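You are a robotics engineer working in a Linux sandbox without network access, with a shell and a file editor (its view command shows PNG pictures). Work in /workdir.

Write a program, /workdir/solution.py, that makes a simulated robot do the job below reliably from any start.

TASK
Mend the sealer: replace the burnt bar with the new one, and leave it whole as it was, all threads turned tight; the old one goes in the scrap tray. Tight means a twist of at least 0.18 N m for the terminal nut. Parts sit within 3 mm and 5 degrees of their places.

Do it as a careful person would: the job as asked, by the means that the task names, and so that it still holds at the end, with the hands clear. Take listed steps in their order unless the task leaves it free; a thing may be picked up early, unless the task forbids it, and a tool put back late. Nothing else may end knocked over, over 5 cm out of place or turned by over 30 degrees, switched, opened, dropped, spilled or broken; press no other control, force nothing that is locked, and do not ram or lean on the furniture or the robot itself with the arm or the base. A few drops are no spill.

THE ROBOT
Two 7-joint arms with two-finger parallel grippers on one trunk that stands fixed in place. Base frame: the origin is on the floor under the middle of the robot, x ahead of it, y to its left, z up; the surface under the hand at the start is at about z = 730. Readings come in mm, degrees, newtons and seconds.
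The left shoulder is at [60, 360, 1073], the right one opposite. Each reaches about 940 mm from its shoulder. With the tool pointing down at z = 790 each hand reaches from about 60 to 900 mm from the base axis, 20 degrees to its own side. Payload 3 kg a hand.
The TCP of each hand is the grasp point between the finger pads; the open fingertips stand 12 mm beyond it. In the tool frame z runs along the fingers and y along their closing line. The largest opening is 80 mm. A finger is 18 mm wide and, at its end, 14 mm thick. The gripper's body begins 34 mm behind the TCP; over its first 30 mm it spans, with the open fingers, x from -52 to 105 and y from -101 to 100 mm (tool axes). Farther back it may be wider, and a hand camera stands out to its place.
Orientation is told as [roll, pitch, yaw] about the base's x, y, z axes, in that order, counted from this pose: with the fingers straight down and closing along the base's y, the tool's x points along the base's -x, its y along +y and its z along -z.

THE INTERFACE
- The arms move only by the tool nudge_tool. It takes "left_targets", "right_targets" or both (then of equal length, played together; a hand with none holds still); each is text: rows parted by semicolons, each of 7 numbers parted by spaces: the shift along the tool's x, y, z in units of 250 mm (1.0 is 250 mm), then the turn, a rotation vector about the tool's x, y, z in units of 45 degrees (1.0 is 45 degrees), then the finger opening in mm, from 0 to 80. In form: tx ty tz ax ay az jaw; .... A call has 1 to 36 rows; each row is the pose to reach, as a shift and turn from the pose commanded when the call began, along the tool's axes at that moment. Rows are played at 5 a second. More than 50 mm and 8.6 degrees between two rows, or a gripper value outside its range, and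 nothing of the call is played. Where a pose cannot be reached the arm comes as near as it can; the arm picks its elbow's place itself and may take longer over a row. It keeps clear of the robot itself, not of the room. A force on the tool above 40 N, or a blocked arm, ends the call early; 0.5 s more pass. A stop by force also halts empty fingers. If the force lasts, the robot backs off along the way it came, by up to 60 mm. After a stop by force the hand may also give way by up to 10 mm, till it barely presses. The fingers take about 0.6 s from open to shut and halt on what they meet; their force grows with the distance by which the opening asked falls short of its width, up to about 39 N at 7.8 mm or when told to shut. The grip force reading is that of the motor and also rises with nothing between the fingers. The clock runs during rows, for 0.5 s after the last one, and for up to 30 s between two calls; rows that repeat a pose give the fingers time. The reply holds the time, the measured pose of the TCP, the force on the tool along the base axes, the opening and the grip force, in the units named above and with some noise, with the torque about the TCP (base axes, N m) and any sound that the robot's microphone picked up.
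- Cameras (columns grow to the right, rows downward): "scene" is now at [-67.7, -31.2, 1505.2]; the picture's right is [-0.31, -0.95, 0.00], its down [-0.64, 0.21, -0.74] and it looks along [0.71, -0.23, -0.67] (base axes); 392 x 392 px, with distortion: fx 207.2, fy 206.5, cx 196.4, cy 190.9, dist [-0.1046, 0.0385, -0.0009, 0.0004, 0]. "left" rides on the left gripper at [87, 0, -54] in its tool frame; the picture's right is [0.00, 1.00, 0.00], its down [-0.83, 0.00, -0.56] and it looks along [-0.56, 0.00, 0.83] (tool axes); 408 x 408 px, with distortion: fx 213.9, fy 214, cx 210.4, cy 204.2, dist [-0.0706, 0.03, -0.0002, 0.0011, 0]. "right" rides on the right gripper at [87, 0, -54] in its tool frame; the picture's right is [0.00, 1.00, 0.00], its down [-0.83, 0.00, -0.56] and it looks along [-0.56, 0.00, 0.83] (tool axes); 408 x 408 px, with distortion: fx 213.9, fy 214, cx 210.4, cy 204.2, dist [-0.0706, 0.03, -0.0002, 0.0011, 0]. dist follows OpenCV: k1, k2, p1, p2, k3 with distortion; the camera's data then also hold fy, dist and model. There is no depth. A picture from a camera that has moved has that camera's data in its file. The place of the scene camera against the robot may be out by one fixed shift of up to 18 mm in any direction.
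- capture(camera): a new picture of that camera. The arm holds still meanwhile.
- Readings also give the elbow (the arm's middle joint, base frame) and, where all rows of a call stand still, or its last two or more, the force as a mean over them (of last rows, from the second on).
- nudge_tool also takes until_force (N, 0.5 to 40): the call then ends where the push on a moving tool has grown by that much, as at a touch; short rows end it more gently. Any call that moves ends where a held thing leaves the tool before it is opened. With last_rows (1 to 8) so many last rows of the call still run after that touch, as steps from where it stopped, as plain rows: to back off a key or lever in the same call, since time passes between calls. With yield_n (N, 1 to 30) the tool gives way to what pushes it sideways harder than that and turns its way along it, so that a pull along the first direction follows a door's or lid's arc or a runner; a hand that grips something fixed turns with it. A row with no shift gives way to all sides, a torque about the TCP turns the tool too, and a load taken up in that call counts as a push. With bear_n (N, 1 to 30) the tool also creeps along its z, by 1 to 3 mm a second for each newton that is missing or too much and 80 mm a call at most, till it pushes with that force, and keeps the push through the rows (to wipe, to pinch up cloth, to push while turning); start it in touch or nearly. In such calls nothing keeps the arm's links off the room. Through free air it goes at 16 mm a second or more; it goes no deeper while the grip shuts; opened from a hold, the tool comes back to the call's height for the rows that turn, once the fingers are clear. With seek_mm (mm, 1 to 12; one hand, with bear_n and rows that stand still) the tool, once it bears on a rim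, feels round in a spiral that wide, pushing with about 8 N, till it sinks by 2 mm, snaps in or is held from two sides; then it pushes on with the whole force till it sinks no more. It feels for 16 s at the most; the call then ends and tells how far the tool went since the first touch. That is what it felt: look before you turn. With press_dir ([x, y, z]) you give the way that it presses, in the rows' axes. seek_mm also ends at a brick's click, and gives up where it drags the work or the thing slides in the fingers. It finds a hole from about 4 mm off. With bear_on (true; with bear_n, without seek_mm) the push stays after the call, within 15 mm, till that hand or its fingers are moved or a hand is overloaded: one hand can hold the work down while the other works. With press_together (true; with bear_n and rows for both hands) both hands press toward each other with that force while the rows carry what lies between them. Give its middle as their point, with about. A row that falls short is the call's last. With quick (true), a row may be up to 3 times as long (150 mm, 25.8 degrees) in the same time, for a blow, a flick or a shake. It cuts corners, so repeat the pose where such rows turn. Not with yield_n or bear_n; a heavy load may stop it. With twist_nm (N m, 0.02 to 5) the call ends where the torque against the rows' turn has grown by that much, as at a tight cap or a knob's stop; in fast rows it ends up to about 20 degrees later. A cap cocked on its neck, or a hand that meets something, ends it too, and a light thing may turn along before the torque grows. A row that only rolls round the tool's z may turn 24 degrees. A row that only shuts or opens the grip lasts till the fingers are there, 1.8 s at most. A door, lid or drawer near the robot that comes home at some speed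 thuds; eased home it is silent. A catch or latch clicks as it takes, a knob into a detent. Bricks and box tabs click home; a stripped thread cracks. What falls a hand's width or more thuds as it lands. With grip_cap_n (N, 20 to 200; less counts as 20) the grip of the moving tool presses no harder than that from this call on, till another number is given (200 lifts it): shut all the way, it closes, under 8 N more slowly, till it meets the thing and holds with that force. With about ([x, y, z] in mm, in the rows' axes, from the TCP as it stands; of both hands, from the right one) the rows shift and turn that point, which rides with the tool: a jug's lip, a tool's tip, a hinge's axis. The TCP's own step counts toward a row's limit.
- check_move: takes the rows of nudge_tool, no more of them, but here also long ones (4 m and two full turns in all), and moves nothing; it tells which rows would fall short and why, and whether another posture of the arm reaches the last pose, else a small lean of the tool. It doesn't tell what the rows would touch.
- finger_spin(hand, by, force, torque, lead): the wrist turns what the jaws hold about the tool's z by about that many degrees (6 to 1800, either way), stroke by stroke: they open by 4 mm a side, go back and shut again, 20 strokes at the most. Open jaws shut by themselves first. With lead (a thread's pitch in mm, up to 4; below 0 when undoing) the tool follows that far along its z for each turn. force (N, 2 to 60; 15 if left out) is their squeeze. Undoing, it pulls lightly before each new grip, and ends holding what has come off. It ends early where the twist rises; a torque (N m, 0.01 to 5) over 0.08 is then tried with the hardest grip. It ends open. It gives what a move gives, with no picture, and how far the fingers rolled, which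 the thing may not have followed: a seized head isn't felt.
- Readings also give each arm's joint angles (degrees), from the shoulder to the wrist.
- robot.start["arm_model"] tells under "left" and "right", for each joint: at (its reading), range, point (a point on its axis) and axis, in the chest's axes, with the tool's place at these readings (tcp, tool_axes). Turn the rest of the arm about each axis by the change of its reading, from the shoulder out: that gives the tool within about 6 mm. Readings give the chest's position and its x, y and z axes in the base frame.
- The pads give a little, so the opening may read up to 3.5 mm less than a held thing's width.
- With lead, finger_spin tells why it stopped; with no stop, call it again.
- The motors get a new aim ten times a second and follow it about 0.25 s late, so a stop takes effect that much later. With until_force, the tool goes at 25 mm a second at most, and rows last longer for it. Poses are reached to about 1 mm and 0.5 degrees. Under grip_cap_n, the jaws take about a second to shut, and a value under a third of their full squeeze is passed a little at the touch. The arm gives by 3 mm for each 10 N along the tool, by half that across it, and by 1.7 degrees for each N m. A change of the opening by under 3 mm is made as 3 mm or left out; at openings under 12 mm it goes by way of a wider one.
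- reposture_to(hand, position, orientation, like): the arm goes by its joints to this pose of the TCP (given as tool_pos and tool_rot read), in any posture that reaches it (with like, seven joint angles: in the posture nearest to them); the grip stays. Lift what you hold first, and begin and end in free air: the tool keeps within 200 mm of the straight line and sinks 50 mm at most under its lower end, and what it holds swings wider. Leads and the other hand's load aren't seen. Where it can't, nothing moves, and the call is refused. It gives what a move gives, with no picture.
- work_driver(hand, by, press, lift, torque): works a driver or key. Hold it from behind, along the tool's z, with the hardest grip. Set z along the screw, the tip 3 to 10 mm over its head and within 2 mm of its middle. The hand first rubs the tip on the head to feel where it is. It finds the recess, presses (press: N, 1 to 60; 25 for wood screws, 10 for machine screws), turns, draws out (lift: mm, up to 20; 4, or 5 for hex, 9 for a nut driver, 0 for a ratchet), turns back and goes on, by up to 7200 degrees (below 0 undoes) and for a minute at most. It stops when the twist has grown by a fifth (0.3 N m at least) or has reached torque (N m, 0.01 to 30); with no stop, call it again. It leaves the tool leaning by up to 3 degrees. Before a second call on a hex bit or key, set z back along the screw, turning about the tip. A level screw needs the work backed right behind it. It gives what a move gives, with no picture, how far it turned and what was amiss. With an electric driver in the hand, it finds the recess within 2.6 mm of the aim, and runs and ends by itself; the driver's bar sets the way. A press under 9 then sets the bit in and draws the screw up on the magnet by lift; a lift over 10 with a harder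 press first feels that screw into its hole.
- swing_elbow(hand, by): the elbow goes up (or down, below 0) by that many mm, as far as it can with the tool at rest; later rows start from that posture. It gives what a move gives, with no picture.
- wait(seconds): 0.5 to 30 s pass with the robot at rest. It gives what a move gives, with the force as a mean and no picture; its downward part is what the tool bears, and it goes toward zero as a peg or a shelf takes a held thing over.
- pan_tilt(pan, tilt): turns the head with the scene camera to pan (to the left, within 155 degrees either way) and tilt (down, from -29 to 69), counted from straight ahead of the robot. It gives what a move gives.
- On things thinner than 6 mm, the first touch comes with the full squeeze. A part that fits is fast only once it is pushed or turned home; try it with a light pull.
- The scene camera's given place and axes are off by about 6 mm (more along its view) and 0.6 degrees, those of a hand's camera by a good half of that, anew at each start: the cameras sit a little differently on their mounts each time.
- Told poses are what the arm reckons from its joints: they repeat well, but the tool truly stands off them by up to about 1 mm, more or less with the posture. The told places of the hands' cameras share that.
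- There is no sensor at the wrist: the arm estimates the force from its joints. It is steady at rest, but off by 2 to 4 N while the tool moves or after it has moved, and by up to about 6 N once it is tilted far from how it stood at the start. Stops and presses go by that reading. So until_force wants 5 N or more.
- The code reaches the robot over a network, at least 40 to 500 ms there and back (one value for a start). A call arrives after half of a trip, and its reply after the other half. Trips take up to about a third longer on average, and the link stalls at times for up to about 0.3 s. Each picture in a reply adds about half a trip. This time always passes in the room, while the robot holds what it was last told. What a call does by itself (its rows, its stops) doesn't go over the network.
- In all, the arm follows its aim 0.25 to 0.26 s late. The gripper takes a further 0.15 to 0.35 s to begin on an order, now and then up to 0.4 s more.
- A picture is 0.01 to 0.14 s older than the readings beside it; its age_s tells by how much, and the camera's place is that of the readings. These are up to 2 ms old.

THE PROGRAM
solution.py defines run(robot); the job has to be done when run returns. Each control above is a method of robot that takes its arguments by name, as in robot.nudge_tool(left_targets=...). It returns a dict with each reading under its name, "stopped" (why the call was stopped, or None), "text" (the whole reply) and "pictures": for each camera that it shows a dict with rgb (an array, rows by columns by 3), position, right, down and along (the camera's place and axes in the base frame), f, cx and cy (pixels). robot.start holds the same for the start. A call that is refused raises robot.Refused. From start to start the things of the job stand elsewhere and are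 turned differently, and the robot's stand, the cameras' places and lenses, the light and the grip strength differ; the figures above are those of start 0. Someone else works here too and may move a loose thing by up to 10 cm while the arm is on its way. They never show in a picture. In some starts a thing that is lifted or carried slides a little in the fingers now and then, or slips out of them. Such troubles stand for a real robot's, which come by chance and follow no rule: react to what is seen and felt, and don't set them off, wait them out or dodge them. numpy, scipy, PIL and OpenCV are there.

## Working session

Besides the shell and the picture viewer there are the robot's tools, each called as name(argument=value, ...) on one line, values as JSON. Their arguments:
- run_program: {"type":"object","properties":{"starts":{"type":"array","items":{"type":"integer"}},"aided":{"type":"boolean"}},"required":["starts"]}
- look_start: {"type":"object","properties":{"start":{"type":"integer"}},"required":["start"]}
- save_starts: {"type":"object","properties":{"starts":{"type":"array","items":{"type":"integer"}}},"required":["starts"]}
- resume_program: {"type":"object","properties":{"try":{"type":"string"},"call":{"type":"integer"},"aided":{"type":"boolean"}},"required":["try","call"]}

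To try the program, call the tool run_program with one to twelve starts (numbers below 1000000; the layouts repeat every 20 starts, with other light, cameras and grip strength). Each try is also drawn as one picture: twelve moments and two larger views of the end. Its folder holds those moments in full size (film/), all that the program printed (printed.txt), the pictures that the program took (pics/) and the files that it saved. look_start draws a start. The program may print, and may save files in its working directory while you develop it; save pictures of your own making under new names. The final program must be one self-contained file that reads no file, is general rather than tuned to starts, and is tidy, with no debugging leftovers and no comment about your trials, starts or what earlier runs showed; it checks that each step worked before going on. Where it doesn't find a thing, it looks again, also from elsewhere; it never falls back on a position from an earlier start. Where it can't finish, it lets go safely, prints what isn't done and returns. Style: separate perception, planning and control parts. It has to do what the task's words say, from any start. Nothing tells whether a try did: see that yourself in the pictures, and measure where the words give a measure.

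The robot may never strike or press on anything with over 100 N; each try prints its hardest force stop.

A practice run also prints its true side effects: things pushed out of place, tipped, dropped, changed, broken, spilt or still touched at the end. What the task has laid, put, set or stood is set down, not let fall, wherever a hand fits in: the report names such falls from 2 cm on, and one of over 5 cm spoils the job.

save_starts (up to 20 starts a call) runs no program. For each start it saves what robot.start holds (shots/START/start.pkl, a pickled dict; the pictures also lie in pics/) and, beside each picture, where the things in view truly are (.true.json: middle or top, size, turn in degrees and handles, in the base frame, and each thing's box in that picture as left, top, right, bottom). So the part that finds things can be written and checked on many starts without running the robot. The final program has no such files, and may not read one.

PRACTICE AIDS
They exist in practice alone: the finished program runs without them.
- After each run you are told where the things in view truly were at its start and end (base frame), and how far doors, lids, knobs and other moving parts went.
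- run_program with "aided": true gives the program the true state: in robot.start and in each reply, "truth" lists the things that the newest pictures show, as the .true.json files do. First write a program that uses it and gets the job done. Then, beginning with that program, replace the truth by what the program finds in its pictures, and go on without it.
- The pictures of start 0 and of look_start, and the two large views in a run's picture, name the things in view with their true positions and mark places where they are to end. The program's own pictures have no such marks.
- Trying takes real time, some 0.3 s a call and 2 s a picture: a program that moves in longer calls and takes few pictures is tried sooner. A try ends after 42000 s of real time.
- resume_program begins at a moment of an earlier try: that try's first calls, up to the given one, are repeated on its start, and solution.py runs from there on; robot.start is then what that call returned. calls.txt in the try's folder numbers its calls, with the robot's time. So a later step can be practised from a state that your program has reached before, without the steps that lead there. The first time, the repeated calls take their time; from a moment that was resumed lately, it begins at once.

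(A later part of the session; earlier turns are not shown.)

View /workdir/v/a.png

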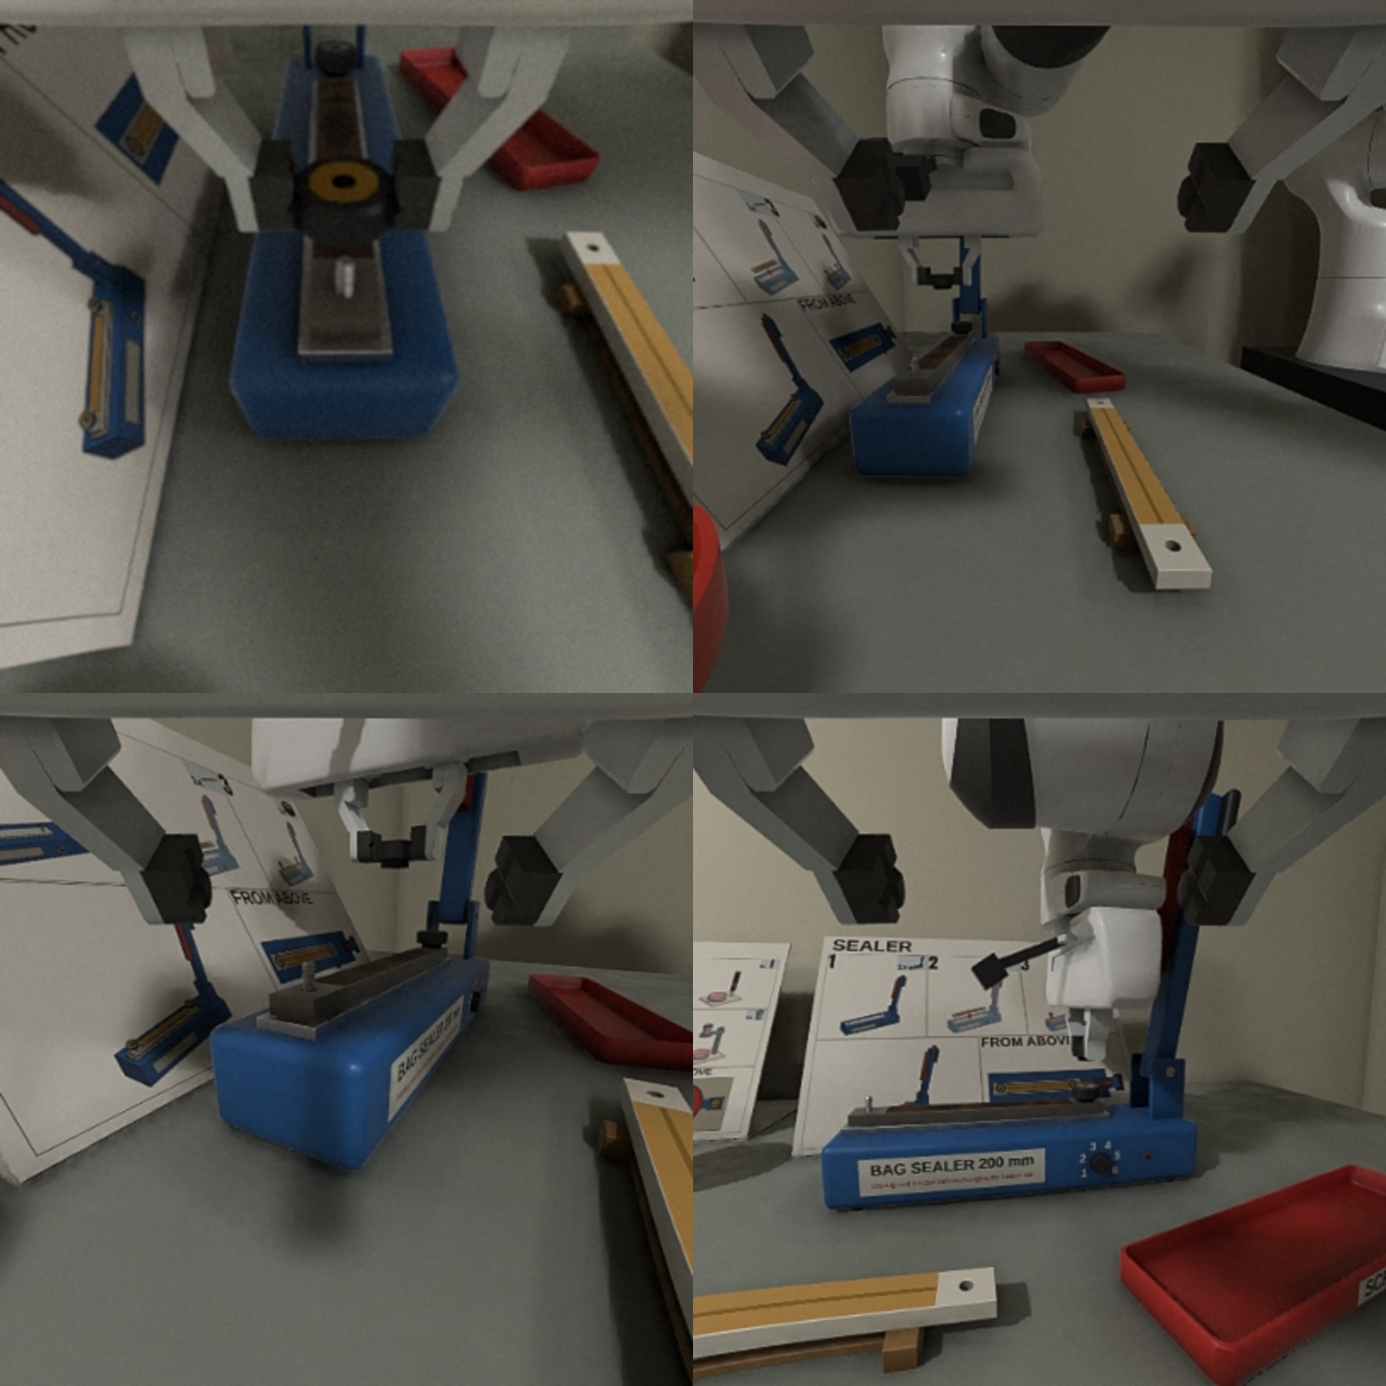

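```bash
cd /workdir; cat > dev/lib1.py <<'EOF'
import numpy as np, cv2, pickle
from scipy.spatial.transform import Rotation as Rot
R0=np.diag([-1.,1.,-1.])
def ori(roll=0,pitch=0,yaw=0): return Rot.from_euler('xyz',[roll,pitch,yaw],degrees=True).as_matrix()@R0
def rv(R): return np.degrees(Rot.from_matrix(R).as_rotvec())
def mat(a): return Rot.from_rotvec(np.radians(a)).as_matrix()
class Arm:
    def __init__(s,robot,side):
        s.robot=robot; s.side=side; s.r=robot.start; s.jaw=80.; s.sync()
    def sync(s): s.cp=s.p; s.cR=s.R
    @property
    def p(s): return np.array(s.r[s.side+'_tool_pos'],float)
    @property
    def R(s): return ori(*s.r[s.side+'_tool_rot'])
    @property
    def F(s): return np.array(s.r[s.side+'_force'],float)
    def g(s,k): return s.r[s.side+'_'+k]
    def show(s,tag=''):
        print(tag,'t',s.r['time_s'],'p',s.g('tool_pos'),'r',s.g('tool_rot'),'F',s.g('force'),'T',s.g('ft_torque'),'w',s.g('width'),s.g('finger_force'),s.r['stopped'] or '')
    def path(s,poses,**kw):
        rows=[(s.cR.T@(np.array(p)-s.cp),rv(s.cR.T@R),j) for p,R,j in poses]
        txt='; '.join(' '.join('%.5f'%v for v in list(t/250)+list(a/45)+[j]) for t,a,j in rows)
        s.r=s.robot.nudge_tool(**{s.side+'_targets':txt},**kw); s.jaw=rows[-1][2]
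        s.cp,s.cR=np.array(poses[-1][0],float),poses[-1][1]
        if s.r['stopped'] or 'bear_n' in kw or 'yield_n' in kw: s.sync()
        elif np.linalg.norm(s.F)<4:
            s.cp=s.cp+0.3*(s.p-s.cp); s.cR=s.cR@mat(0.3*rv(s.cR.T@s.R))
        return s.r
    def move(s,p=None,R=None,jaw=None,step=35.,astep=7.,hold=0,**kw):
        p=s.cp if p is None else np.array(p,float); R=s.cR if R is None else R; jaw=s.jaw if jaw is None else jaw
        t=p-s.cp; a=rv(s.cR.T@R)
        n=int(max(1,np.ceil(np.linalg.norm(t)/step),np.ceil(np.linalg.norm(a)/astep)))
        m=min(n,36-hold)
        P=[(s.cp+t*(i+1)/n,s.cR@mat(a*(i+1)/n),jaw) for i in range(m)]
        s.path(P+[P[-1]]*hold,**kw)
        if m<n and not s.r['stopped']: return s.move(p,R,jaw,step,astep,hold,**kw)
        return s.r
    def shot(s,name,cam=None):
        cam=cam or s.side
        r=s.robot.capture(camera=cam); pic=r['pictures'][cam]
        pickle.dump(dict(pic=pic,p=s.p,R=s.R,truth=r.get('truth')),open(name+'.pkl','wb'))
        cv2.imwrite(name+'.png',pic['rgb'][:,:,::-1])
        return r
def tr(r,*names):
    for t in r.get('truth',[]) or []:
        if any(n in t['name'] for n in names): print('    T',t['name'],t.get('centre'),t.get('yaw'),t.get('tilt'),t.get('foot_top_z'),t.get('now',''))
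def extra(r):
    known=('time_s','left_','right_','chest','head pan','right joints','stopped')
    x=[l for l in r['text'].split('\n') if not l.startswith(known)]
    if x: print('    X',x)
EOF
cat dev/lib1.py > solution.py; cat >> solution.py <<'EOF'
def run(robot):
    A=Arm(robot,'right'); A.jaw=0
    c=np.array([687.5,-45,0]); R=ori(0,0,90)
    for d in [(0,0),(1,0),(2,0),(3,0),(0,1),(0,2),(0,-2),(0,-3),(0,0)]:
        A.move(c+[d[0],d[1],836],R); A.move(c+[d[0],d[1],835],R)
        p0=A.p
        A.move(c+[d[0],d[1],820],R,step=1.0,until_force=6); print(d,p0,end=' '); A.show(); extra(A.r)
        A.move(A.cp*[1,1,0]+[0,0,836])
    A.move(c+[0,0,820],R,step=1.0,until_force=6); A.show()
    tr(robot.capture(camera='right'),'terminal')
    for k in range(3):
        A.move(A.cp+[0,0,-0.17],ori(0,0,30-60*k),astep=12,twist_nm=0.2); A.show('turn'); extra(A.r)
        tr(robot.capture(camera='right'),'terminal')
EOF
```

```text
(no output)
```

resume_program(try="003_start0", call=27, aided=true)

```text
start 0: the program ran to its end; ended at 276 s after 44 calls; force stops 0; side effects: sealer nut0 is still touched; picture: runs/005_start0/film.png
truly, at the start (base frame, mm): new bar middle [533.0, -28.0, 747.0], turned -91.0 degrees; terminal nut middle [688.0, -45.0, 811.0], turned -90.0 degrees; terminal nut middle [688.0, -245.0, 811.0], turned -90.0 degrees; burnt bar middle [688.0, -145.0, 799.0], turned -90.0 degrees; sealer scrap top [542.0, -356.0, 734.0], turned -76.0 degrees; sealer press arm middle [688.0, -348.0, 987.0], turned to 100.0 degrees (shut 0.0, open 100.0); bar rest middle [533.0, -28.0, 736.0], turned -91.0 degrees; scrap tray middle [542.0, -356.0, 741.0], turned -76.0 degrees; thumb nut middle [568.0, 220.0, 737.0], turned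 -90.0 degrees; filling funnel middle [708.0, 190.0, 782.0], turned -90.0 degrees; bag sealer middle [685.0, -181.0, 788.0], turned -90.0 degrees; funnel rest middle [708.0, 190.0, 745.0], turned -90.0 degrees; ring arm middle [553.0, 348.0, 738.0], turned 0.0 degrees
truly, at the end (base frame, mm): new bar middle [533.0, -28.0, 747.0], turned -91.0 degrees; terminal nut middle [686.0, -46.0, 824.0], turned 91.0 degrees; terminal nut middle [687.0, -245.0, 811.0], turned -89.0 degrees; burnt bar middle [686.0, -145.0, 799.0], turned -89.0 degrees; sealer scrap top [542.0, -356.0, 734.0], turned -76.0 degrees; bag sealer middle [684.0, -181.0, 788.0], turned -89.0 degrees; bar rest middle [533.0, -28.0, 736.0], turned -91.0 degrees; sealer leaflet middle [869.0, -147.0, 863.0], turned -87.0 degrees; filling funnel middle [708.0, 190.0, 782.0], turned -90.0 degrees; funnel rest middle [708.0, 190.0, 745.0], turned -90.0 degrees; thumb nut middle [568.0, 220.0, 737.0], turned -90.0 degrees; ring arm middle [553.0, 348.0, 738.0], turned 0.0 degrees; scrap tray middle [542.0, -356.0, 741.0], turned -76.0 degrees; spacer sleeve middle [633.0, 475.0, 797.0], turned -90.0 degrees; bag spout middle [578.0, 545.0, 763.0], turned -90.0 degrees; filling stand base middle [688.0, 350.0, 819.0], turned -90.0 degrees
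truly, parts that move: sealer press arm turns from 0 (shut) to 100 (open) degrees: 100 at the start, 100 to 100 on the way, 100 at the end
ne, as far along as the tool got
(0, 1) [687.2 -44.2 835. ]  t 251.1 p [687.1, -43.8, 832.7] r [0.3, -0.1, 89.9] F [0.5, -0.4, 1.4] T [-0.04, 0.11, 0.07] w 25.8 38.6 stopped in row 7 (right hand): the force on the tool changed by as much as was asked; the commanded pose now lies on the row's line, as far along as the tool got
(0, 2) [687.1 -43.  834.8]  t 255.1 p [687.4, -43.0, 833.4] r [-0.2, 0.1, 90.4] F [0.7, -0.6, 0.5] T [-0.13, 0.22, 0.16] w 25.8 38.7 stopped in row 6 (right hand): the force on the tool changed by as much as was asked; the commanded pose now lies on the row's line, as far along as the tool got
(0, -2) [687.4 -46.7 834.6]  t 259.1 p [687.5, -46.7, 833.3] r [-0.2, 0.1, 89.9] F [0.3, -0.2, 2.0] T [0.0, 0.22, 0.14] w 25.8 38.5 stopped in row 6 (right hand): the force on the tool changed by as much as was asked; the commanded pose now lies on the row's line, as far along as the tool got
(0, -3) [687.9 -48.3 835.5]  t 263.0 p [687.8, -48.4, 833.1] r [0.3, -0.1, 89.9] F [-0.6, -0.4, 1.7] T [-0.16, -0.02, 0.09] w 25.8 38.2 stopped in row 6 (right hand): the force on the tool changed by as much as was asked; the commanded pose now lies on the row's line, as far along as the tool got
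(0, 0) [687.1 -45.1 835. ]  t 267.4 p [687.2, -45.1, 832.3] r [-0.2, 0.1, 89.9] F [-1.1, 1.7, 0.8] T [-0.23, 0.0, 0.1] w 25.8 38.2 stopped in row 7 (right hand): the force on the tool changed by as much as was asked; the commanded pose now lies on the row's line, as far along as the tool got
 t 270.1 p [686.8, -45.1, 832.4] r [-0.2, 0.1, 89.9] F [-0.4, 1.3, 0.3] T [-0.23, 0.06, 0.22] w 25.8 38.6 stopped in row 7 (right hand): the force on the tool changed by as much as was asked; the commanded pose now lies on the row's line, as far along as the tool got
    T terminal nut [687.0, -45.0, 824.0] -90.0 0 [816.0, 831.0] 
turn t 271.9 p [687.2, -45.3, 832.9] r [0.2, 0.1, 30.3] F [0.5, 1.9, 0.7] T [-0.43, 0.25, 0.11] w 25.8 38.2 
    T terminal nut [687.0, -45.0, 824.0] -149.0 0 [816.0, 832.0] 
turn t 273.7 p [686.8, -45.5, 832.6] r [-0.1, 0.2, -29.9] F [-1.8, 1.3, 2.1] T [-0.15, 0.24, 0.07] w 25.8 38.4 
    T terminal nut [687.0, -46.0, 824.0] 151.0 0 [816.0, 831.0] 
    T terminal nut [687.0, -245.0, 811.0] -89.0 0 [804.0, 819.0] 
turn t 275.6 p [686.6, -45.5, 832.4] r [-0.1, -0.1, -89.7] F [-2.7, 0.3, 0.6] T [0.08, 0.07, 0.1] w 25.8 38.5 
    T terminal nut [686.0, -46.0, 824.0] 91.0 0 [816.0, 831.0] 
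    T terminal nut [687.0, -245.0, 811.0] -89.0 0 [804.0, 819.0]
```

```bash
cd /workdir; cat runs/005*/printed.txt | head -12
```

```text
(0, 0) [687.3 -44.4 834.4]  t 234.5 p [687.2, -45.1, 826.1] r [0.1, -0.1, 90.3] F [-0.2, -1.1, 3.1] T [0.11, 0.15, 0.15] w 25.8 38.5 stopped in row 10 (right hand): the force on the tool changed by as much as was asked; the commanded pose now lies on the row's line, as far along as the tool got
(1, 0) [688.4 -45.2 834.3]  t 238.6 p [688.7, -45.2, 833.3] r [-0.2, 0.1, 89.9] F [0.3, 0.4, 1.2] T [0.01, 0.24, 0.06] w 25.8 38.7 stopped in row 7 (right hand): the force on the tool changed by as much as was asked; the commanded pose now lies on the row's line, as far along as the tool got
(2, 0) [688.7 -44.8 834.9]  t 242.7 p [689.0, -44.6, 833.2] r [0.3, -0.1, 89.9] F [-0.2, -1.0, 0.1] T [0.11, 0.01, 0.06] w 25.8 38.7 stopped in row 6 (right hand): the force on the tool changed by as much as was asked; the commanded pose now lies on the row's line, as far along as the tool got
(3, 0) [690.7 -45.3 834.8]  t 246.7 p [691.1, -45.3, 833.2] r [-0.2, 0.1, 89.9] F [-0.3, -0.9, 0.6] T [0.07, -0.13, 0.04] w 25.8 38.7 stopped in row 6 (right hand): the force on the tool changed by as much as was asked; the commanded pose now lies on the row's line, as far along as the tool got
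(0, 1) [687.2 -44.2 835. ]  t 251.1 p [687.1, -43.8, 832.7] r [0.3, -0.1, 89.9] F [0.5, -0.4, 1.4] T [-0.04, 0.11, 0.07] w 25.8 38.6 stopped in row 7 (right hand): the force on the tool changed by as much as was asked; the commanded pose now lies on the row's line, as far along as the tool got
(0, 2) [687.1 -43.  834.8]  t 255.1 p [687.4, -43.0, 833.4] r [-0.2, 0.1, 90.4] F [0.7, -0.6, 0.5] T [-0.13, 0.22, 0.16] w 25.8 38.7 stopped in row 6 (right hand): the force on the tool changed by as much as was asked; the commanded pose now lies on the row's line, as far along as the tool got
(0, -2) [687.4 -46.7 834.6]  t 259.1 p [687.5, -46.7, 833.3] r [-0.2, 0.1, 89.9] F [0.3, -0.2, 2.0] T [0.0, 0.22, 0.14] w 25.8 38.5 stopped in row 6 (right hand): the force on the tool changed by as much as was asked; the commanded pose now lies on the row's line, as far along as the tool got
(0, -3) [687.9 -48.3 835.5]  t 263.0 p [687.8, -48.4, 833.1] r [0.3, -0.1, 89.9] F [-0.6, -0.4, 1.7] T [-0.16, -0.02, 0.09] w 25.8 38.2 stopped in row 6 (right hand): the force on the tool changed by as much as was asked; the commanded pose now lies on the row's line, as far along as the tool got
(0, 0) [687.1 -45.1 835. ]  t 267.4 p [687.2, -45.1, 832.3] r [-0.2, 0.1, 89.9] F [-1.1, 1.7, 0.8] T [-0.23, 0.0, 0.1] w 25.8 38.2 stopped in row 7 (right hand): the force on the tool changed by as much as was asked; the commanded pose now lies on the row's line, as far along as the tool got
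 t 270.1 p [686.8, -45.1, 832.4] r [-0.2, 0.1, 89.9] F [-0.4, 1.3, 0.3] T [-0.23, 0.06, 0.22] w 25.8 38.6 stopped in row 7 (right hand): the force on the tool changed by as much as was asked; the commanded pose now lies on the row's line, as far along as the tool got
    T terminal nut [687.0, -45.0, 824.0] -90.0 0 [816.0, 831.0] 
turn t 271.9 p [687.2, -45.3, 832.9] r [0.2, 0.1, 30.3] F [0.5, 1.9, 0.7] T [-0.43, 0.25, 0.11] w 25.8 38.2 
```

```bash
cd /workdir; sed -i "s/s.r\['stopped'\] or '')/(s.r['stopped'] or '').split('; the comm')[0][-110:])/" dev/lib1.py; cat dev/lib1.py > solution.py; cat >> solution.py <<'EOF'
def run(robot):
    A=Arm(robot,'right'); A.jaw=0
    c=np.array([687.3,-45,0]); R=ori(0,0,90)
    A.move(c+[0,0,836],R); R=ori(0,0,0); A.move(c+[0,0,836],R);  R=ori(0,0,-60); A.move(c+[0,0,836],R)
    for d in [(1.5,0),(-2,1),(0,-2.5),(1,1)]:
        A.move(c+[d[0],d[1],836],R); A.move(c+[d[0],d[1],834],R)
        p0=A.p
        A.move(hold=2,bear_n=6,seek_mm=4); print(d,p0,end=' '); A.show(); extra(A.r)
        if d!=(1,1): A.move(A.cp*[1,1,0]+[0,0,836])
    tr(robot.capture(camera='right'),'terminal','bag')
    c=A.p; z=c[2]
    for k in range(42):
        A.move([c[0],c[1],z-1/6],ori(0,0,-120),jaw=0,astep=15,twist_nm=0.25); z-=1/6
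        A.show('turn%d'%k); extra(A.r); st=A.r['stopped']
        if k%6==0 or st: tr(robot.capture(camera='right'),'terminal')
        if st: break
        p=A.cp
        A.path([(p,A.cR,36)]+[(p,ori(0,0,y),36) for y in (-100,-80,-60)]+[(p,ori(0,0,-60),36),(p,ori(0,0,-60),0)])
EOF
```

```text
(no output)
```

resume_program(try="003_start0", call=27, aided=true)

```text
start 0: the program ran to its end; ended at 326 s after 45 calls; force stops 0; side effects: sealer case is still touched; picture: runs/006_start0/film.png
truly, at the start (base frame, mm): new bar middle [533.0, -28.0, 747.0], turned -91.0 degrees; terminal nut middle [688.0, -45.0, 811.0], turned -90.0 degrees; terminal nut middle [688.0, -245.0, 811.0], turned -90.0 degrees; burnt bar middle [688.0, -145.0, 799.0], turned -90.0 degrees; sealer scrap top [542.0, -356.0, 734.0], turned -76.0 degrees; sealer press arm middle [688.0, -348.0, 987.0], turned to 100.0 degrees (shut 0.0, open 100.0); bar rest middle [533.0, -28.0, 736.0], turned -91.0 degrees; scrap tray middle [542.0, -356.0, 741.0], turned -76.0 degrees; thumb nut middle [568.0, 220.0, 737.0], turned -90.0 degrees; filling funnel middle [708.0, 190.0, 782.0], turned -90.0 degrees; bag sealer middle [685.0, -181.0, 788.0], turned -90.0 degrees; funnel rest middle [708.0, 190.0, 745.0], turned -90.0 degrees; ring arm middle [553.0, 348.0, 738.0], turned 0.0 degrees
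truly, at the end (base frame, mm): new bar middle [533.0, -28.0, 747.0], turned -91.0 degrees; terminal nut middle [812.0, 120.0, 743.0], turned -141.0 degrees; terminal nut middle [689.0, -244.0, 811.0], turned -91.0 degrees; burnt bar middle [691.0, -144.0, 799.0], turned -91.0 degrees; sealer scrap top [542.0, -356.0, 734.0], turned -76.0 degrees; bag sealer middle [688.0, -180.0, 788.0], turned -91.0 degrees; bar rest middle [533.0, -28.0, 736.0], turned -91.0 degrees; sealer leaflet middle [869.0, -147.0, 863.0], turned -87.0 degrees; filling funnel middle [708.0, 190.0, 782.0], turned -90.0 degrees; funnel rest middle [708.0, 190.0, 745.0], turned -90.0 degrees; thumb nut middle [568.0, 220.0, 737.0], turned -90.0 degrees; ring arm middle [553.0, 348.0, 738.0], turned 0.0 degrees; sealer press arm middle [687.0, -346.0, 987.0], turned to 100.0 degrees (shut 0.0, open 100.0); spacer sleeve middle [633.0, 475.0, 797.0], turned -90.0 degrees; scrap tray middle [542.0, -356.0, 741.0], turned -76.0 degrees; bag spout middle [578.0, 545.0, 763.0], turned -90.0 degrees
truly, parts that move: sealer press arm turns from 0 (shut) to 100 (open) degrees: 100 at the start, 100 to 100 on the way, 100 at the end
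7.4 834.1]  t 256.8 p [682.6, -44.8, 826.1] r [-0.1, 0.0, -60.1] F [0.8, -0.2, 1.6] T [-0.16, 0.16, 0.27] w 25.8 38.6 stopped in row 3 (right hand): it sank and bears again, or is held from two sides
    X ['the right tool went since the first touch: [-4.8, 2.9, -7.1]']
(1, 1) [687.9 -44.1 834.1]  t 271.7 p [694.0, -45.1, 828.9] r [-1.0, 0.1, -59.0] F [-0.5, 0.7, 0.3] T [-0.28, 0.06, 0.28] w 25.8 38.4 stopped in row 3 (right hand): it sank and bears again, or is held from two sides
    X ['the right tool went since the first touch: [5.7, -1.2, -4.2]']
    T terminal nut [694.0, -45.0, 820.0] 121.0 1 [813.0, 828.0] 
    T bag sealer [682.0, -181.0, 788.0] -89.0 0 [730.0, 846.0] 
    T bag spout [578.0, 545.0, 763.0] -90.0 0 [730.0, 796.0] 
turn0 t 273.6 p [694.7, -45.1, 829.5] r [0.0, 0.2, -120.0] F [-0.5, -0.7, 0.0] T [-0.19, 0.05, 0.03] w 25.8 38.4 
    T terminal nut [694.0, -45.0, 821.0] 60.0 0 [813.0, 828.0] 
turn1 t 279.0 p [691.6, -45.0, 827.5] r [-0.1, -0.3, -119.6] F [-7.4, -2.4, 0.1] T [0.04, -0.01, 0.17] w 5.1 38.3 
turn2 t 284.5 p [692.4, -44.0, 827.9] r [0.0, 0.1, -119.9] F [-4.6, 2.2, 2.4] T [0.01, 0.35, 0.22] w 5.1 39.1 
turn3 t 289.0 p [692.6, -44.3, 827.6] r [-0.3, 0.0, -120.0] F [-6.4, -2.7, 1.2] T [0.0, 0.0, 0.0] w 5.1 39.3 
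turn4 t 294.0 p [693.1, -44.1, 827.7] r [-0.1, -0.2, -119.8] F [-2.9, -0.3, -1.3] T [-0.11, 0.26, 0.03] w 5.1 39.3 
turn5 t 298.2 p [694.4, -45.0, 829.3] r [0.0, 0.0, -120.3] F [-2.8, 0.4, 4.5] T [-0.07, -0.01, 0.09] w 0.0 29.2 
turn6 t 303.3 p [693.3, -44.3, 827.9] r [0.0, 0.3, -120.1] F [-2.5, 0.0, 2.9] T [0.29, -0.05, 0.09] w 5.1 38.3 
    T terminal nut [812.0, 120.0, 743.0] -141.0 90 [730.0, 757.0] 
    T terminal nut [689.0, -244.0, 811.0] -91.0 0 [804.0, 819.0] 
turn7 t 307.7 p [693.1, -44.8, 827.8] r [0.0, -0.1, -119.9] F [-7.2, 0.6, 5.1] T [-0.03, 0.13, 0.1] w 5.1 38.6 
turn8 t 312.6 p [693.2, -44.5, 827.7] r [-0.2, 0.1, -120.3] F [-2.5, 0.3, 1.6] T [0.1, 0.03, 0.07] w 5.1 38.9 
turn9 t 317.8 p [692.9, -44.7, 827.3] r [-0.1, -0.3, -120.1] F [-7.0, -0.7, 2.8] T [0.02, 0.06, 0.13] w 5.1 39.0 
turn10 t 322.5 p [692.8, -44.7, 826.6] r [-0.3, -0.3, -120.1] F [-3.2, 0.0, -0.8] T [-0.07, 0.13, 0.01] w 5.1 38.7 
turn11 t 326.4 p [693.6, -45.5, 827.3] r [0.1, -0.2, -79.6] F [1.3, 0.5, 0.2] T [0.06, 0.01, 0.11] w 5.4 38.8 stopped in row 3 (right hand): the torque grew by the amount asked
    T terminal nut [812.0, 120.0, 743.0] -141.0 90 [730.0, 757.0] 
    T terminal nut [689.0, -244.0, 811.0] -91.0 0 [804.0, 819.0]
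```

```bash
cd /workdir; cat runs/006*/printed.txt | head -24
```

```text
(1.5, 0) [688.9 -45.4 834.4]  t 242.3 p [686.3, -44.5, 826.3] r [-0.1, 0.0, -60.2] F [-0.5, -0.6, 1.6] T [0.17, 0.01, 0.27] w 25.8 38.0 stopped in row 3 (right hand): it sank and bears again, or is held from two sides
    X ['the right tool went since the first touch: [-2.9, 0.9, -7.1]']
(-2, 1) [685.5 -43.9 834. ]  t 247.6 p [684.4, -44.6, 826.1] r [-0.1, 0.0, -60.2] F [1.2, 0.3, 1.1] T [-0.08, -0.11, 0.16] w 25.8 38.6 stopped in row 3 (right hand): it sank and bears again, or is held from two sides
    X ['the right tool went since the first touch: [-1.1, -0.5, -5.6]']
(0, -2.5) [687.5 -47.4 834.1]  t 256.8 p [682.6, -44.8, 826.1] r [-0.1, 0.0, -60.1] F [0.8, -0.2, 1.6] T [-0.16, 0.16, 0.27] w 25.8 38.6 stopped in row 3 (right hand): it sank and bears again, or is held from two sides
    X ['the right tool went since the first touch: [-4.8, 2.9, -7.1]']
(1, 1) [687.9 -44.1 834.1]  t 271.7 p [694.0, -45.1, 828.9] r [-1.0, 0.1, -59.0] F [-0.5, 0.7, 0.3] T [-0.28, 0.06, 0.28] w 25.8 38.4 stopped in row 3 (right hand): it sank and bears again, or is held from two sides
    X ['the right tool went since the first touch: [5.7, -1.2, -4.2]']
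    T terminal nut [694.0, -45.0, 820.0] 121.0 1 [813.0, 828.0] 
    T bag sealer [682.0, -181.0, 788.0] -89.0 0 [730.0, 846.0] 
    T bag spout [578.0, 545.0, 763.0] -90.0 0 [730.0, 796.0] 
turn0 t 273.6 p [694.7, -45.1, 829.5] r [0.0, 0.2, -120.0] F [-0.5, -0.7, 0.0] T [-0.19, 0.05, 0.03] w 25.8 38.4 
    T terminal nut [694.0, -45.0, 821.0] 60.0 0 [813.0, 828.0] 
turn1 t 279.0 p [691.6, -45.0, 827.5] r [-0.1, -0.3, -119.6] F [-7.4, -2.4, 0.1] T [0.04, -0.01, 0.17] w 5.1 38.3 
turn2 t 284.5 p [692.4, -44.0, 827.9] r [0.0, 0.1, -119.9] F [-4.6, 2.2, 2.4] T [0.01, 0.35, 0.22] w 5.1 39.1 
turn3 t 289.0 p [692.6, -44.3, 827.6] r [-0.3, 0.0, -120.0] F [-6.4, -2.7, 1.2] T [0.0, 0.0, 0.0] w 5.1 39.3 
turn4 t 294.0 p [693.1, -44.1, 827.7] r [-0.1, -0.2, -119.8] F [-2.9, -0.3, -1.3] T [-0.11, 0.26, 0.03] w 5.1 39.3 
turn5 t 298.2 p [694.4, -45.0, 829.3] r [0.0, 0.0, -120.3] F [-2.8, 0.4, 4.5] T [-0.07, -0.01, 0.09] w 0.0 29.2 
turn6 t 303.3 p [693.3, -44.3, 827.9] r [0.0, 0.3, -120.1] F [-2.5, 0.0, 2.9] T [0.29, -0.05, 0.09] w 5.1 38.3 
    T terminal nut [812.0, 120.0, 743.0] -141.0 90 [730.0, 757.0] 
    T terminal nut [689.0, -244.0, 811.0] -91.0 0 [804.0, 819.0] 
turn7 t 307.7 p [693.1, -44.8, 827.8] r [0.0, -0.1, -119.9] F [-7.2, 0.6, 5.1] T [-0.03, 0.13, 0.1] w 5.1 38.6 
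turn8 t 312.6 p [693.2, -44.5, 827.7] r [-0.2, 0.1, -120.3] F [-2.5, 0.3, 1.6] T [0.1, 0.03, 0.07] w 5.1 38.9 
turn9 t 317.8 p [692.9, -44.7, 827.3] r [-0.1, -0.3, -120.1] F [-7.0, -0.7, 2.8] T [0.02, 0.06, 0.13] w 5.1 39.0 
```

```bash
cd /workdir; cat dev/lib1.py > solution.py; cat >> solution.py <<'EOF'
def run(robot):
    A=Arm(robot,'right'); L=Arm(robot,'left')
    L.move([450,300,1050])
    A.move([520,-145,1000])
    A.move([688,-145,880],ori(0,0,-90),jaw=36); A.move([688,-245,840]); A.move([688,-245,818.5],step=10)
    for sg in (1,-1):
        for d in range(24,70,4):
            A.move([688,-245,818.5],ori(0,0,-90+sg*d),hold=2)
            print(sg*d,A.g('tool_pos'),A.g('mean force'),A.g('ft_torque'))
            if np.linalg.norm(A.g('mean force'))>3.5 or abs(A.g('ft_torque')[2])>0.35: break
        tr(robot.capture(camera='right'),'press','bag sealer')
        A.move([688,-245,818.5],ori(0,0,-90))
EOF
```

```text
(no output)
```

run_program(starts=[0], aided=true)

```text
start 0: the program crashed; ended at 39 s after 28 calls; force stops 0; side effects: none; picture: runs/007_start0/film.png
truly, at the start (base frame, mm): new bar middle [533.0, -28.0, 747.0], turned -91.0 degrees; terminal nut middle [688.0, -45.0, 811.0], turned -90.0 degrees; terminal nut middle [688.0, -245.0, 811.0], turned -90.0 degrees; burnt bar middle [688.0, -145.0, 799.0], turned -90.0 degrees; sealer scrap top [542.0, -356.0, 734.0], turned -76.0 degrees; sealer press arm middle [688.0, -348.0, 987.0], turned to 100.0 degrees (shut 0.0, open 100.0); bar rest middle [533.0, -28.0, 736.0], turned -91.0 degrees; scrap tray middle [542.0, -356.0, 741.0], turned -76.0 degrees; thumb nut middle [568.0, 220.0, 737.0], turned -90.0 degrees; filling funnel middle [708.0,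 190.0, 782.0], turned -90.0 degrees; bag sealer middle [685.0, -181.0, 788.0], turned -90.0 degrees; funnel rest middle [708.0, 190.0, 745.0], turned -90.0 degrees; ring arm middle [553.0, 348.0, 738.0], turned 0.0 degrees
truly, at the end (base frame, mm): new bar middle [533.0, -28.0, 747.0], turned -91.0 degrees; terminal nut middle [688.0, -45.0, 811.0], turned -90.0 degrees; terminal nut middle [688.0, -245.0, 811.0], turned -90.0 degrees; burnt bar middle [688.0, -145.0, 799.0], turned -90.0 degrees; sealer scrap top [542.0, -356.0, 734.0], turned -76.0 degrees; bag sealer middle [685.0, -181.0, 788.0], turned -90.0 degrees; sealer press arm middle [688.0, -348.0, 987.0], turned to 100.0 degrees (shut 0.0, open 100.0); sealer leaflet middle [869.0, -147.0, 863.0], turned -87.0 degrees; scrap tray middle [542.0, -356.0, 741.0], turned -76.0 degrees; bar rest middle [533.0, -28.0, 736.0], turned -91.0 degrees; ring arm middle [553.0, 348.0, 738.0], turned 0.0 degrees; thumb nut middle [568.0, 220.0, 737.0], turned -90.0 degrees; spacer sleeve middle [633.0, 475.0, 797.0], turned -90.0 degrees; filling funnel middle [708.0, 190.0, 782.0], turned -90.0 degrees; bag spout middle [578.0, 545.0, 763.0], turned -90.0 degrees; filling stand base middle [688.0, 350.0, 819.0], turned -90.0 degrees
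truly, parts that move: sealer press arm turns from 0 (shut) to 100 (open) degrees: 100 at the start, 100 to 100 on the way, 100 at the end
24 [687.9, -245.4, 818.8] [-0.45, -0.74, 2.02] [0.1, 0.19, 0.14]
28 [687.8, -245.2, 818.8] [-0.86, -1.86, 0.98] [0.24, 0.05, 0.15]
32 [687.8, -245.1, 818.8] [-0.32, -1.07, 1.11] [0.09, 0.11, -0.04]
36 [688.4, -245.2, 818.7] [-0.03, 0.08, 0.67] [-0.15, 0.1, -0.03]
40 [688.4, -245.2, 818.6] [0.28, -0.05, 0.24] [-0.19, 0.33, 0.1]
44 [687.7, -245.0, 818.4] [0.35, -0.68, -0.86] [0.0, 0.16, -0.05]
48 [687.7, -244.7, 818.3] [1.76, 0.38, -0.8] [-0.15, 0.18, 0.04]
52 [687.7, -244.7, 818.3] [1.68, 0.74, 0.41] [-0.1, 0.2, 0.06]
56 [686.5, -243.9, 818.2] [-3.17, 0.52, 1.22] [-0.08, -0.48, -0.3]
60 [687.5, -244.2, 818.9] [-3.62, 1.41, 0.51] [-0.24, -0.44, -0.24]
    T bag sealer [687.0, -181.0, 789.0] -90.0 2 [730.0, 848.0] 
    T sealer press arm [695.0, -348.0, 987.0] None None None 100.0
-24 [688.6, -245.0, 818.7] [-0.68, 0.4, 0.86] [-0.12, 0.14, -0.1]
-28 [688.7, -245.4, 818.7] [-0.99, 0.65, -0.35] [-0.07, 0.24, -0.12]
-32 [688.4, -245.4, 817.8] [-0.46, -0.85, 0.51] [-0.05, 0.09, 0.03]
-36 [687.7, -244.9, 817.9] [-0.21, -0.83, 0.48] [0.06, 0.21, -0.07]
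-40 [688.2, -244.8, 818.2] [0.51, -0.42, -0.28] [0.02, 0.08, -0.08]
-44 [687.9, -245.2, 818.7] [-0.09, -0.9, -1.9] [0.11, -0.04, 0.07]
-48 [688.2, -245.4, 818.9] [-1.31, 0.09, -0.23] [0.01, -0.06, 0.12]
-52 [687.8, -245.2, 818.6] [-0.07, 1.5, 0.06] [-0.32, 0.13, -0.07]
-56 [688.1, -245.2, 818.5] [-1.3, 0.61, 0.15] [-0.07, 0.08, -0.14]
-60 [688.2, -244.3, 818.3] [-1.32, -0.32, -0.29] [0.04, 0.12, -0.09]
Traceback (most recent call last):
  File "solution.py", line 59, in run
    print(sg*d,A.g('tool_pos'),A.g('mean force'),A.g('ft_torque'))
                               ~~~^^^^^^^^^^^^^^
  File "solution.py", line 17, in g
    def g(s,k): return s.r[s.side+'_'+k]
                       ~~~^^^^^^^^^^^^^^
KeyError: 'right_mean force'
```

```bash
cd /workdir; cat dev/lib1.py > solution.py; cat >> solution.py <<'EOF'
def run(robot):
    A=Arm(robot,'right'); L=Arm(robot,'left')
    L.move([450,300,1050])
    A.move([520,-145,1000])
    A.move([688,-45,880],ori(0,0,-120),jaw=36); A.move([688,-45,840]); A.move([688,-45,818.5],step=10)
    A.move(jaw=0)
    def nut():
        r=robot.capture(camera='right')
        return [(t['yaw'],t['centre'][0]) for t in r['truth'] if (t['name']=='terminal nut' and t['centre'][1]>-100) or t['name']=='bag sealer']
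    for y in list(range(-118,-100,2))+[-95,-90,-80,-70,-60]:
        A.move([688,-45,818.5],ori(0,0,y)); print(y,A.g('tool_rot')[2],A.g('ft_torque')[2],A.g('width'),nut() if y%10==0 else '')
    for y in [-70,-80,-90,-95]+list(range(-100,-150,-3)):
        A.move([688,-45,818.5],ori(0,0,y)); print(y,A.g('tool_rot')[2],A.g('ft_torque')[2],A.g('width'),A.g('force'),nut() if y<-110 and y%2==0 else ''); extra(A.r)
EOF
```

```text
(no output)
```

run_program(starts=[0], aided=true)

```text
start 0: the program ran to its end; ended at 42 s after 53 calls; force stops 0; side effects: sealer nut0 is still touched; picture: runs/008_start0/film.png
truly, at the start (base frame, mm): new bar middle [533.0, -28.0, 747.0], turned -91.0 degrees; terminal nut middle [688.0, -45.0, 811.0], turned -90.0 degrees; terminal nut middle [688.0, -245.0, 811.0], turned -90.0 degrees; burnt bar middle [688.0, -145.0, 799.0], turned -90.0 degrees; sealer scrap top [542.0, -356.0, 734.0], turned -76.0 degrees; sealer press arm middle [688.0, -348.0, 987.0], turned to 100.0 degrees (shut 0.0, open 100.0); bar rest middle [533.0, -28.0, 736.0], turned -91.0 degrees; scrap tray middle [542.0, -356.0, 741.0], turned -76.0 degrees; thumb nut middle [568.0, 220.0, 737.0], turned -90.0 degrees; filling funnel middle [708.0, 190.0, 782.0], turned -90.0 degrees; bag sealer middle [685.0, -181.0, 788.0], turned -90.0 degrees; funnel rest middle [708.0, 190.0, 745.0], turned -90.0 degrees; ring arm middle [553.0, 348.0, 738.0], turned 0.0 degrees
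truly, at the end (base frame, mm): new bar middle [533.0, -28.0, 747.0], turned -91.0 degrees; terminal nut middle [687.0, -45.0, 811.0], turned -89.0 degrees; terminal nut middle [688.0, -245.0, 811.0], turned -90.0 degrees; burnt bar middle [687.0, -145.0, 799.0], turned -90.0 degrees; sealer scrap top [542.0, -356.0, 734.0], turned -76.0 degrees; bag sealer middle [684.0, -181.0, 788.0], turned -90.0 degrees; bar rest middle [533.0, -28.0, 736.0], turned -91.0 degrees; sealer leaflet middle [869.0, -147.0, 863.0], turned -87.0 degrees; filling funnel middle [708.0, 190.0, 782.0], turned -90.0 degrees; funnel rest middle [708.0, 190.0, 745.0], turned -90.0 degrees; thumb nut middle [568.0, 220.0, 737.0], turned -90.0 degrees; ring arm middle [553.0, 348.0, 738.0], turned 0.0 degrees; sealer press arm middle [688.0, -348.0, 987.0], turned to 100.0 degrees (shut 0.0, open 100.0); scrap tray middle [542.0, -356.0, 741.0], turned -76.0 degrees; spacer sleeve middle [633.0, 475.0, 797.0], turned -90.0 degrees; bag spout middle [578.0, 545.0, 763.0], turned -90.0 degrees
truly, parts that move: sealer press arm turns from 0 (shut) to 100 (open) degrees: 100 at the start, 100 to 100 on the way, 100 at the end
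, (-90.0, 685.0)]
-108 -108.0 0.08 26.5 
-106 -105.9 0.04 26.5 
-104 -104.0 0.07 26.5 
-102 -102.0 0.13 26.5 
-95 -95.1 0.24 26.5 
-90 -90.2 0.11 26.5 [(-58.0, 688.0), (-90.0, 685.0)]
-80 -80.0 0.17 26.2 [(-48.0, 688.0), (-90.0, 685.0)]
-70 -69.7 0.0 26.2 [(-37.0, 688.0), (-90.0, 685.0)]
-60 -59.8 0.1 26.2 [(-26.0, 688.0), (-90.0, 685.0)]
-70 -69.7 0.01 26.2 [2.4, 3.5, 2.7] 
-80 -79.8 0.13 26.2 [2.0, 2.2, 3.4] 
-90 -89.8 0.06 26.2 [2.0, 2.8, 6.0] 
-95 -94.8 -0.03 26.2 [1.2, 3.4, 2.3] 
-100 -99.9 0.07 26.2 [4.3, 2.0, 1.3] 
-103 -102.7 0.11 26.2 [1.4, 2.9, 3.1] 
-106 -105.6 -0.02 26.2 [2.4, 1.1, 2.2] 
-109 -108.8 0.02 26.2 [-0.1, 2.9, 5.1] 
-112 -111.7 0.11 26.2 [1.2, 2.8, 3.6] [(-77.0, 688.0), (-90.0, 685.0)]
-115 -115.0 0.25 26.2 [4.7, 1.3, 0.7] 
-118 -117.8 0.27 26.2 [2.2, 1.1, 3.4] [(-83.0, 688.0), (-90.0, 685.0)]
-121 -121.0 0.3 26.2 [4.3, 0.7, 0.1] 
-124 -123.8 0.1 26.2 [0.2, 2.4, 2.5] [(-88.0, 687.0), (-90.0, 685.0)]
-127 -125.3 0.09 26.2 [-3.8, 0.3, 1.9] 
-130 -125.4 0.05 26.2 [-3.7, 0.9, 2.0] [(-89.0, 687.0), (-90.0, 684.0)]
    X ['right hand out of reach, approached as far as the arm can: row 1 (row 1: joint 7 at its end (1 is at the shoulder); short by 0.0 mm and 3.0 degrees)']
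-133 -125.4 -0.1 26.2 [-2.4, 0.3, 2.0] 
    X ['right hand out of reach, approached as far as the arm can: row 1 (row 1: joint 7 at its end (1 is at the shoulder); short by 0.0 mm and 3.0 degrees)']
-136 -125.4 0.02 26.2 [-5.1, 1.6, 1.7] [(-89.0, 687.0), (-90.0, 684.0)]
    X ['right hand out of reach, approached as far as the arm can: row 1 (row 1: joint 7 at its end (1 is at the shoulder); short by 0.0 mm and 5.0 degrees)']
-139 -125.5 -0.15 26.2 [-2.6, 0.5, 2.0] 
    X ['right hand out of reach, approached as far as the arm can: row 1 (row 1: joint 7 at its end (1 is at the shoulder); short by 0.0 mm and 3.0 degrees)']
-142 -125.5 -0.14 26.2 [-3.1, 0.3, 2.2] [(-89.0, 687.0), (-90.0, 684.0)]
    X ['right hand out of reach, approached as far as the arm can: row 1 (row 1: joint 7 at its end (1 is at the shoulder); short by 0.0 mm and 4.0 degrees)']
-145 -125.5 0.02 26.2 [-3.8, 0.9, 1.5] 
    X ['right hand out of reach, approached as far as the arm can: row 1 (row 1: joint 7 at its end (1 is at the shoulder); short by 0.0 mm and 4.0 degrees)']
-148 -125.5 -0.17 26.2 [-1.9, 0.7, 1.9] [(-89.0, 687.0), (-90.0, 684.0)]
    X ['right hand out of reach, approached as far as the arm can: row 1 (row 1: joint 7 at its end (1 is at the shoulder); short by 0.0 mm and 3.0 degrees)']
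```

```bash
cd /workdir; head -6 runs/008*/printed.txt; cat dev/lib1.py > solution.py; cat >> solution.py <<'EOF'
def run(robot):
    A=Arm(robot,'right'); L=Arm(robot,'left')
    L.move([450,300,1050])
    A.move([520,-145,1000])
    A.move([688,-45,880],ori(0,0,0),jaw=36); A.move([688,-45,840]); A.move([688,-45,818.5],step=10)
    for y in (4,8,12,8,4,0,-4,0):
        A.move([688,-45,818.5],ori(0,0,y)); print('free',y,A.g('tool_rot')[2],A.g('ft_torque')[2])
    A.move(jaw=0)
    def nut():
        r=robot.capture(camera='right')
        return [(t['yaw'],t['centre'][0]) for t in r['truth'] if (t['name']=='terminal nut' and t['centre'][1]>-100) or t['name']=='bag sealer']
    for y in list(range(1,8,1))+[10,15,20,25,30,40]:
        A.move([688,-45,818.5],ori(0,0,y)); print(y,A.g('tool_rot')[2],A.g('ft_torque')[2],A.g('width'),nut() if y%10==0 else '')
    for y in [30,20,15,10,5]+list(range(0,-70,-4)):
        A.move([688,-45,818.5],ori(0,0,y)); print(y,A.g('tool_rot')[2],A.g('ft_torque')[2],A.g('width'),A.g('force'),nut() if y<=0 and y%8==0 else ''); extra(A.r)
EOF
```

```text
-118 -118.0 -0.11 26.5 
-116 -116.1 -0.11 26.5 
-114 -114.2 -0.11 26.5 
-112 -112.0 0.03 26.5 
-110 -109.8 0.06 26.5 [(-79.0, 688.0), (-90.0, 685.0)]
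-108 -108.0 0.08 26.5 
```

run_program(starts=[0], aided=true)

```text
start 0: the program ran to its end; ended at 47 s after 63 calls; force stops 0; side effects: sealer nut0 is still touched; picture: runs/009_start0/film.png
truly, at the start (base frame, mm): new bar middle [533.0, -28.0, 747.0], turned -91.0 degrees; terminal nut middle [688.0, -45.0, 811.0], turned -90.0 degrees; terminal nut middle [688.0, -245.0, 811.0], turned -90.0 degrees; burnt bar middle [688.0, -145.0, 799.0], turned -90.0 degrees; sealer scrap top [542.0, -356.0, 734.0], turned -76.0 degrees; sealer press arm middle [688.0, -348.0, 987.0], turned to 100.0 degrees (shut 0.0, open 100.0); bar rest middle [533.0, -28.0, 736.0], turned -91.0 degrees; scrap tray middle [542.0, -356.0, 741.0], turned -76.0 degrees; thumb nut middle [568.0, 220.0, 737.0], turned -90.0 degrees; filling funnel middle [708.0, 190.0, 782.0], turned -90.0 degrees; bag sealer middle [685.0, -181.0, 788.0], turned -90.0 degrees; funnel rest middle [708.0, 190.0, 745.0], turned -90.0 degrees; ring arm middle [553.0, 348.0, 738.0], turned 0.0 degrees
truly, at the end (base frame, mm): new bar middle [533.0, -28.0, 747.0], turned -91.0 degrees; terminal nut middle [688.0, -45.0, 811.0], turned -117.0 degrees; terminal nut middle [688.0, -245.0, 811.0], turned -90.0 degrees; burnt bar middle [688.0, -145.0, 799.0], turned -90.0 degrees; sealer scrap top [542.0, -356.0, 734.0], turned -76.0 degrees; bag sealer middle [685.0, -181.0, 788.0], turned -90.0 degrees; bar rest middle [533.0, -28.0, 736.0], turned -91.0 degrees; sealer leaflet middle [869.0, -147.0, 863.0], turned -87.0 degrees; filling funnel middle [708.0, 190.0, 782.0], turned -90.0 degrees; funnel rest middle [708.0, 190.0, 745.0], turned -90.0 degrees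; thumb nut middle [568.0, 220.0, 737.0], turned -90.0 degrees; ring arm middle [553.0, 348.0, 738.0], turned 0.0 degrees; sealer press arm middle [688.0, -348.0, 987.0], turned to 100.0 degrees (shut 0.0, open 100.0); scrap tray middle [542.0, -356.0, 741.0], turned -76.0 degrees; spacer sleeve middle [633.0, 475.0, 797.0], turned -90.0 degrees; bag spout middle [578.0, 545.0, 763.0], turned -90.0 degrees
truly, parts that move: sealer press arm turns from 0 (shut) to 100 (open) degrees: 100 at the start, 100 to 100 on the way, 100 at the end
free 4 3.9 0.23
free 8 8.1 0.05
free 12 12.3 0.08
free 8 8.0 0.02
free 4 4.1 -0.1
free 0 -0.1 -0.18
free -4 -4.0 -0.14
free 0 -0.1 -0.01
1 0.7 -0.03 27.2 
2 1.7 -0.11 27.2 
3 2.9 0.07 27.2 
4 4.1 0.09 27.2 
5 4.8 0.11 27.2 
6 6.1 0.02 27.2 
7 7.1 0.05 27.2 
10 10.1 0.05 27.2 [(-80.0, 688.0), (-90.0, 685.0)]
15 15.1 -0.06 27.2 
20 20.1 -0.02 27.2 [(-70.0, 688.0), (-90.0, 685.0)]
25 25.1 -0.1 27.2 
30 30.1 -0.1 27.2 [(-60.0, 688.0), (-90.0, 685.0)]
40 40.1 -0.01 27.2 [(-51.0, 688.0), (-90.0, 685.0)]
30 30.0 -0.03 27.2 [0.1, 0.4, 0.4] 
20 19.9 0.05 27.2 [-1.6, -0.7, 1.9] 
15 14.9 -0.05 27.2 [-0.1, -2.2, 0.7] 
10 10.2 -0.01 27.2 [-1.9, -0.3, 1.6] 
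5 5.2 0.17 27.2 [0.6, -0.5, 0.3] 
0 0.2 0.19 27.2 [-0.2, -0.5, -0.7] [(-90.0, 688.0), (-90.0, 685.0)]
-4 -3.8 0.19 27.2 [0.2, -0.1, 0.7] 
-8 -7.8 0.32 27.2 [-1.0, -1.0, 0.9] [(-97.0, 688.0), (-90.0, 685.0)]
-12 -11.7 0.15 27.2 [-1.1, -0.9, 0.6] 
-16 -16.1 0.18 26.9 [-0.4, 0.7, -0.1] [(-98.0, 688.0), (-90.0, 685.0)]
-20 -20.3 -0.04 26.5 [-0.9, -0.2, 0.4] 
-24 -24.0 0.09 26.2 [0.5, -1.0, -0.4] [(-98.0, 688.0), (-90.0, 685.0)]
-28 -27.7 0.35 26.2 [1.4, 0.9, -0.4] 
-32 -31.5 0.37 26.2 [2.4, -1.6, -0.2] [(-103.0, 688.0), (-90.0, 685.0)]
-36 -35.8 0.4 26.2 [0.1, -0.8, 0.5] 
-40 -39.6 0.62 26.2 [-1.5, -2.7, -0.4] [(-110.0, 688.0), (-90.0, 685.0)]
-44 -43.8 0.68 26.2 [1.8, 0.9, 1.1] 
-48 -47.5 0.77 26.2 [0.6, 0.3, 1.2] [(-117.0, 688.0), (-90.0, 685.0)]
-52 -52.1 0.53 26.9 [0.1, -0.8, 0.1] 
-56 -56.2 0.52 26.9 [1.9, 3.6, -0.9] [(-117.0, 688.0), (-90.0, 685.0)]
-60 -60.3 0.29 27.2 [-2.3, 3.4, 0.7] 
-64 -64.4 0.28 27.2 [-1.3, 0.8, 0.4] [(-117.0, 688.0), (-90.0, 685.0)]
-68 -68.3 0.31 27.2 [1.8, 0.2, -0.9]
```

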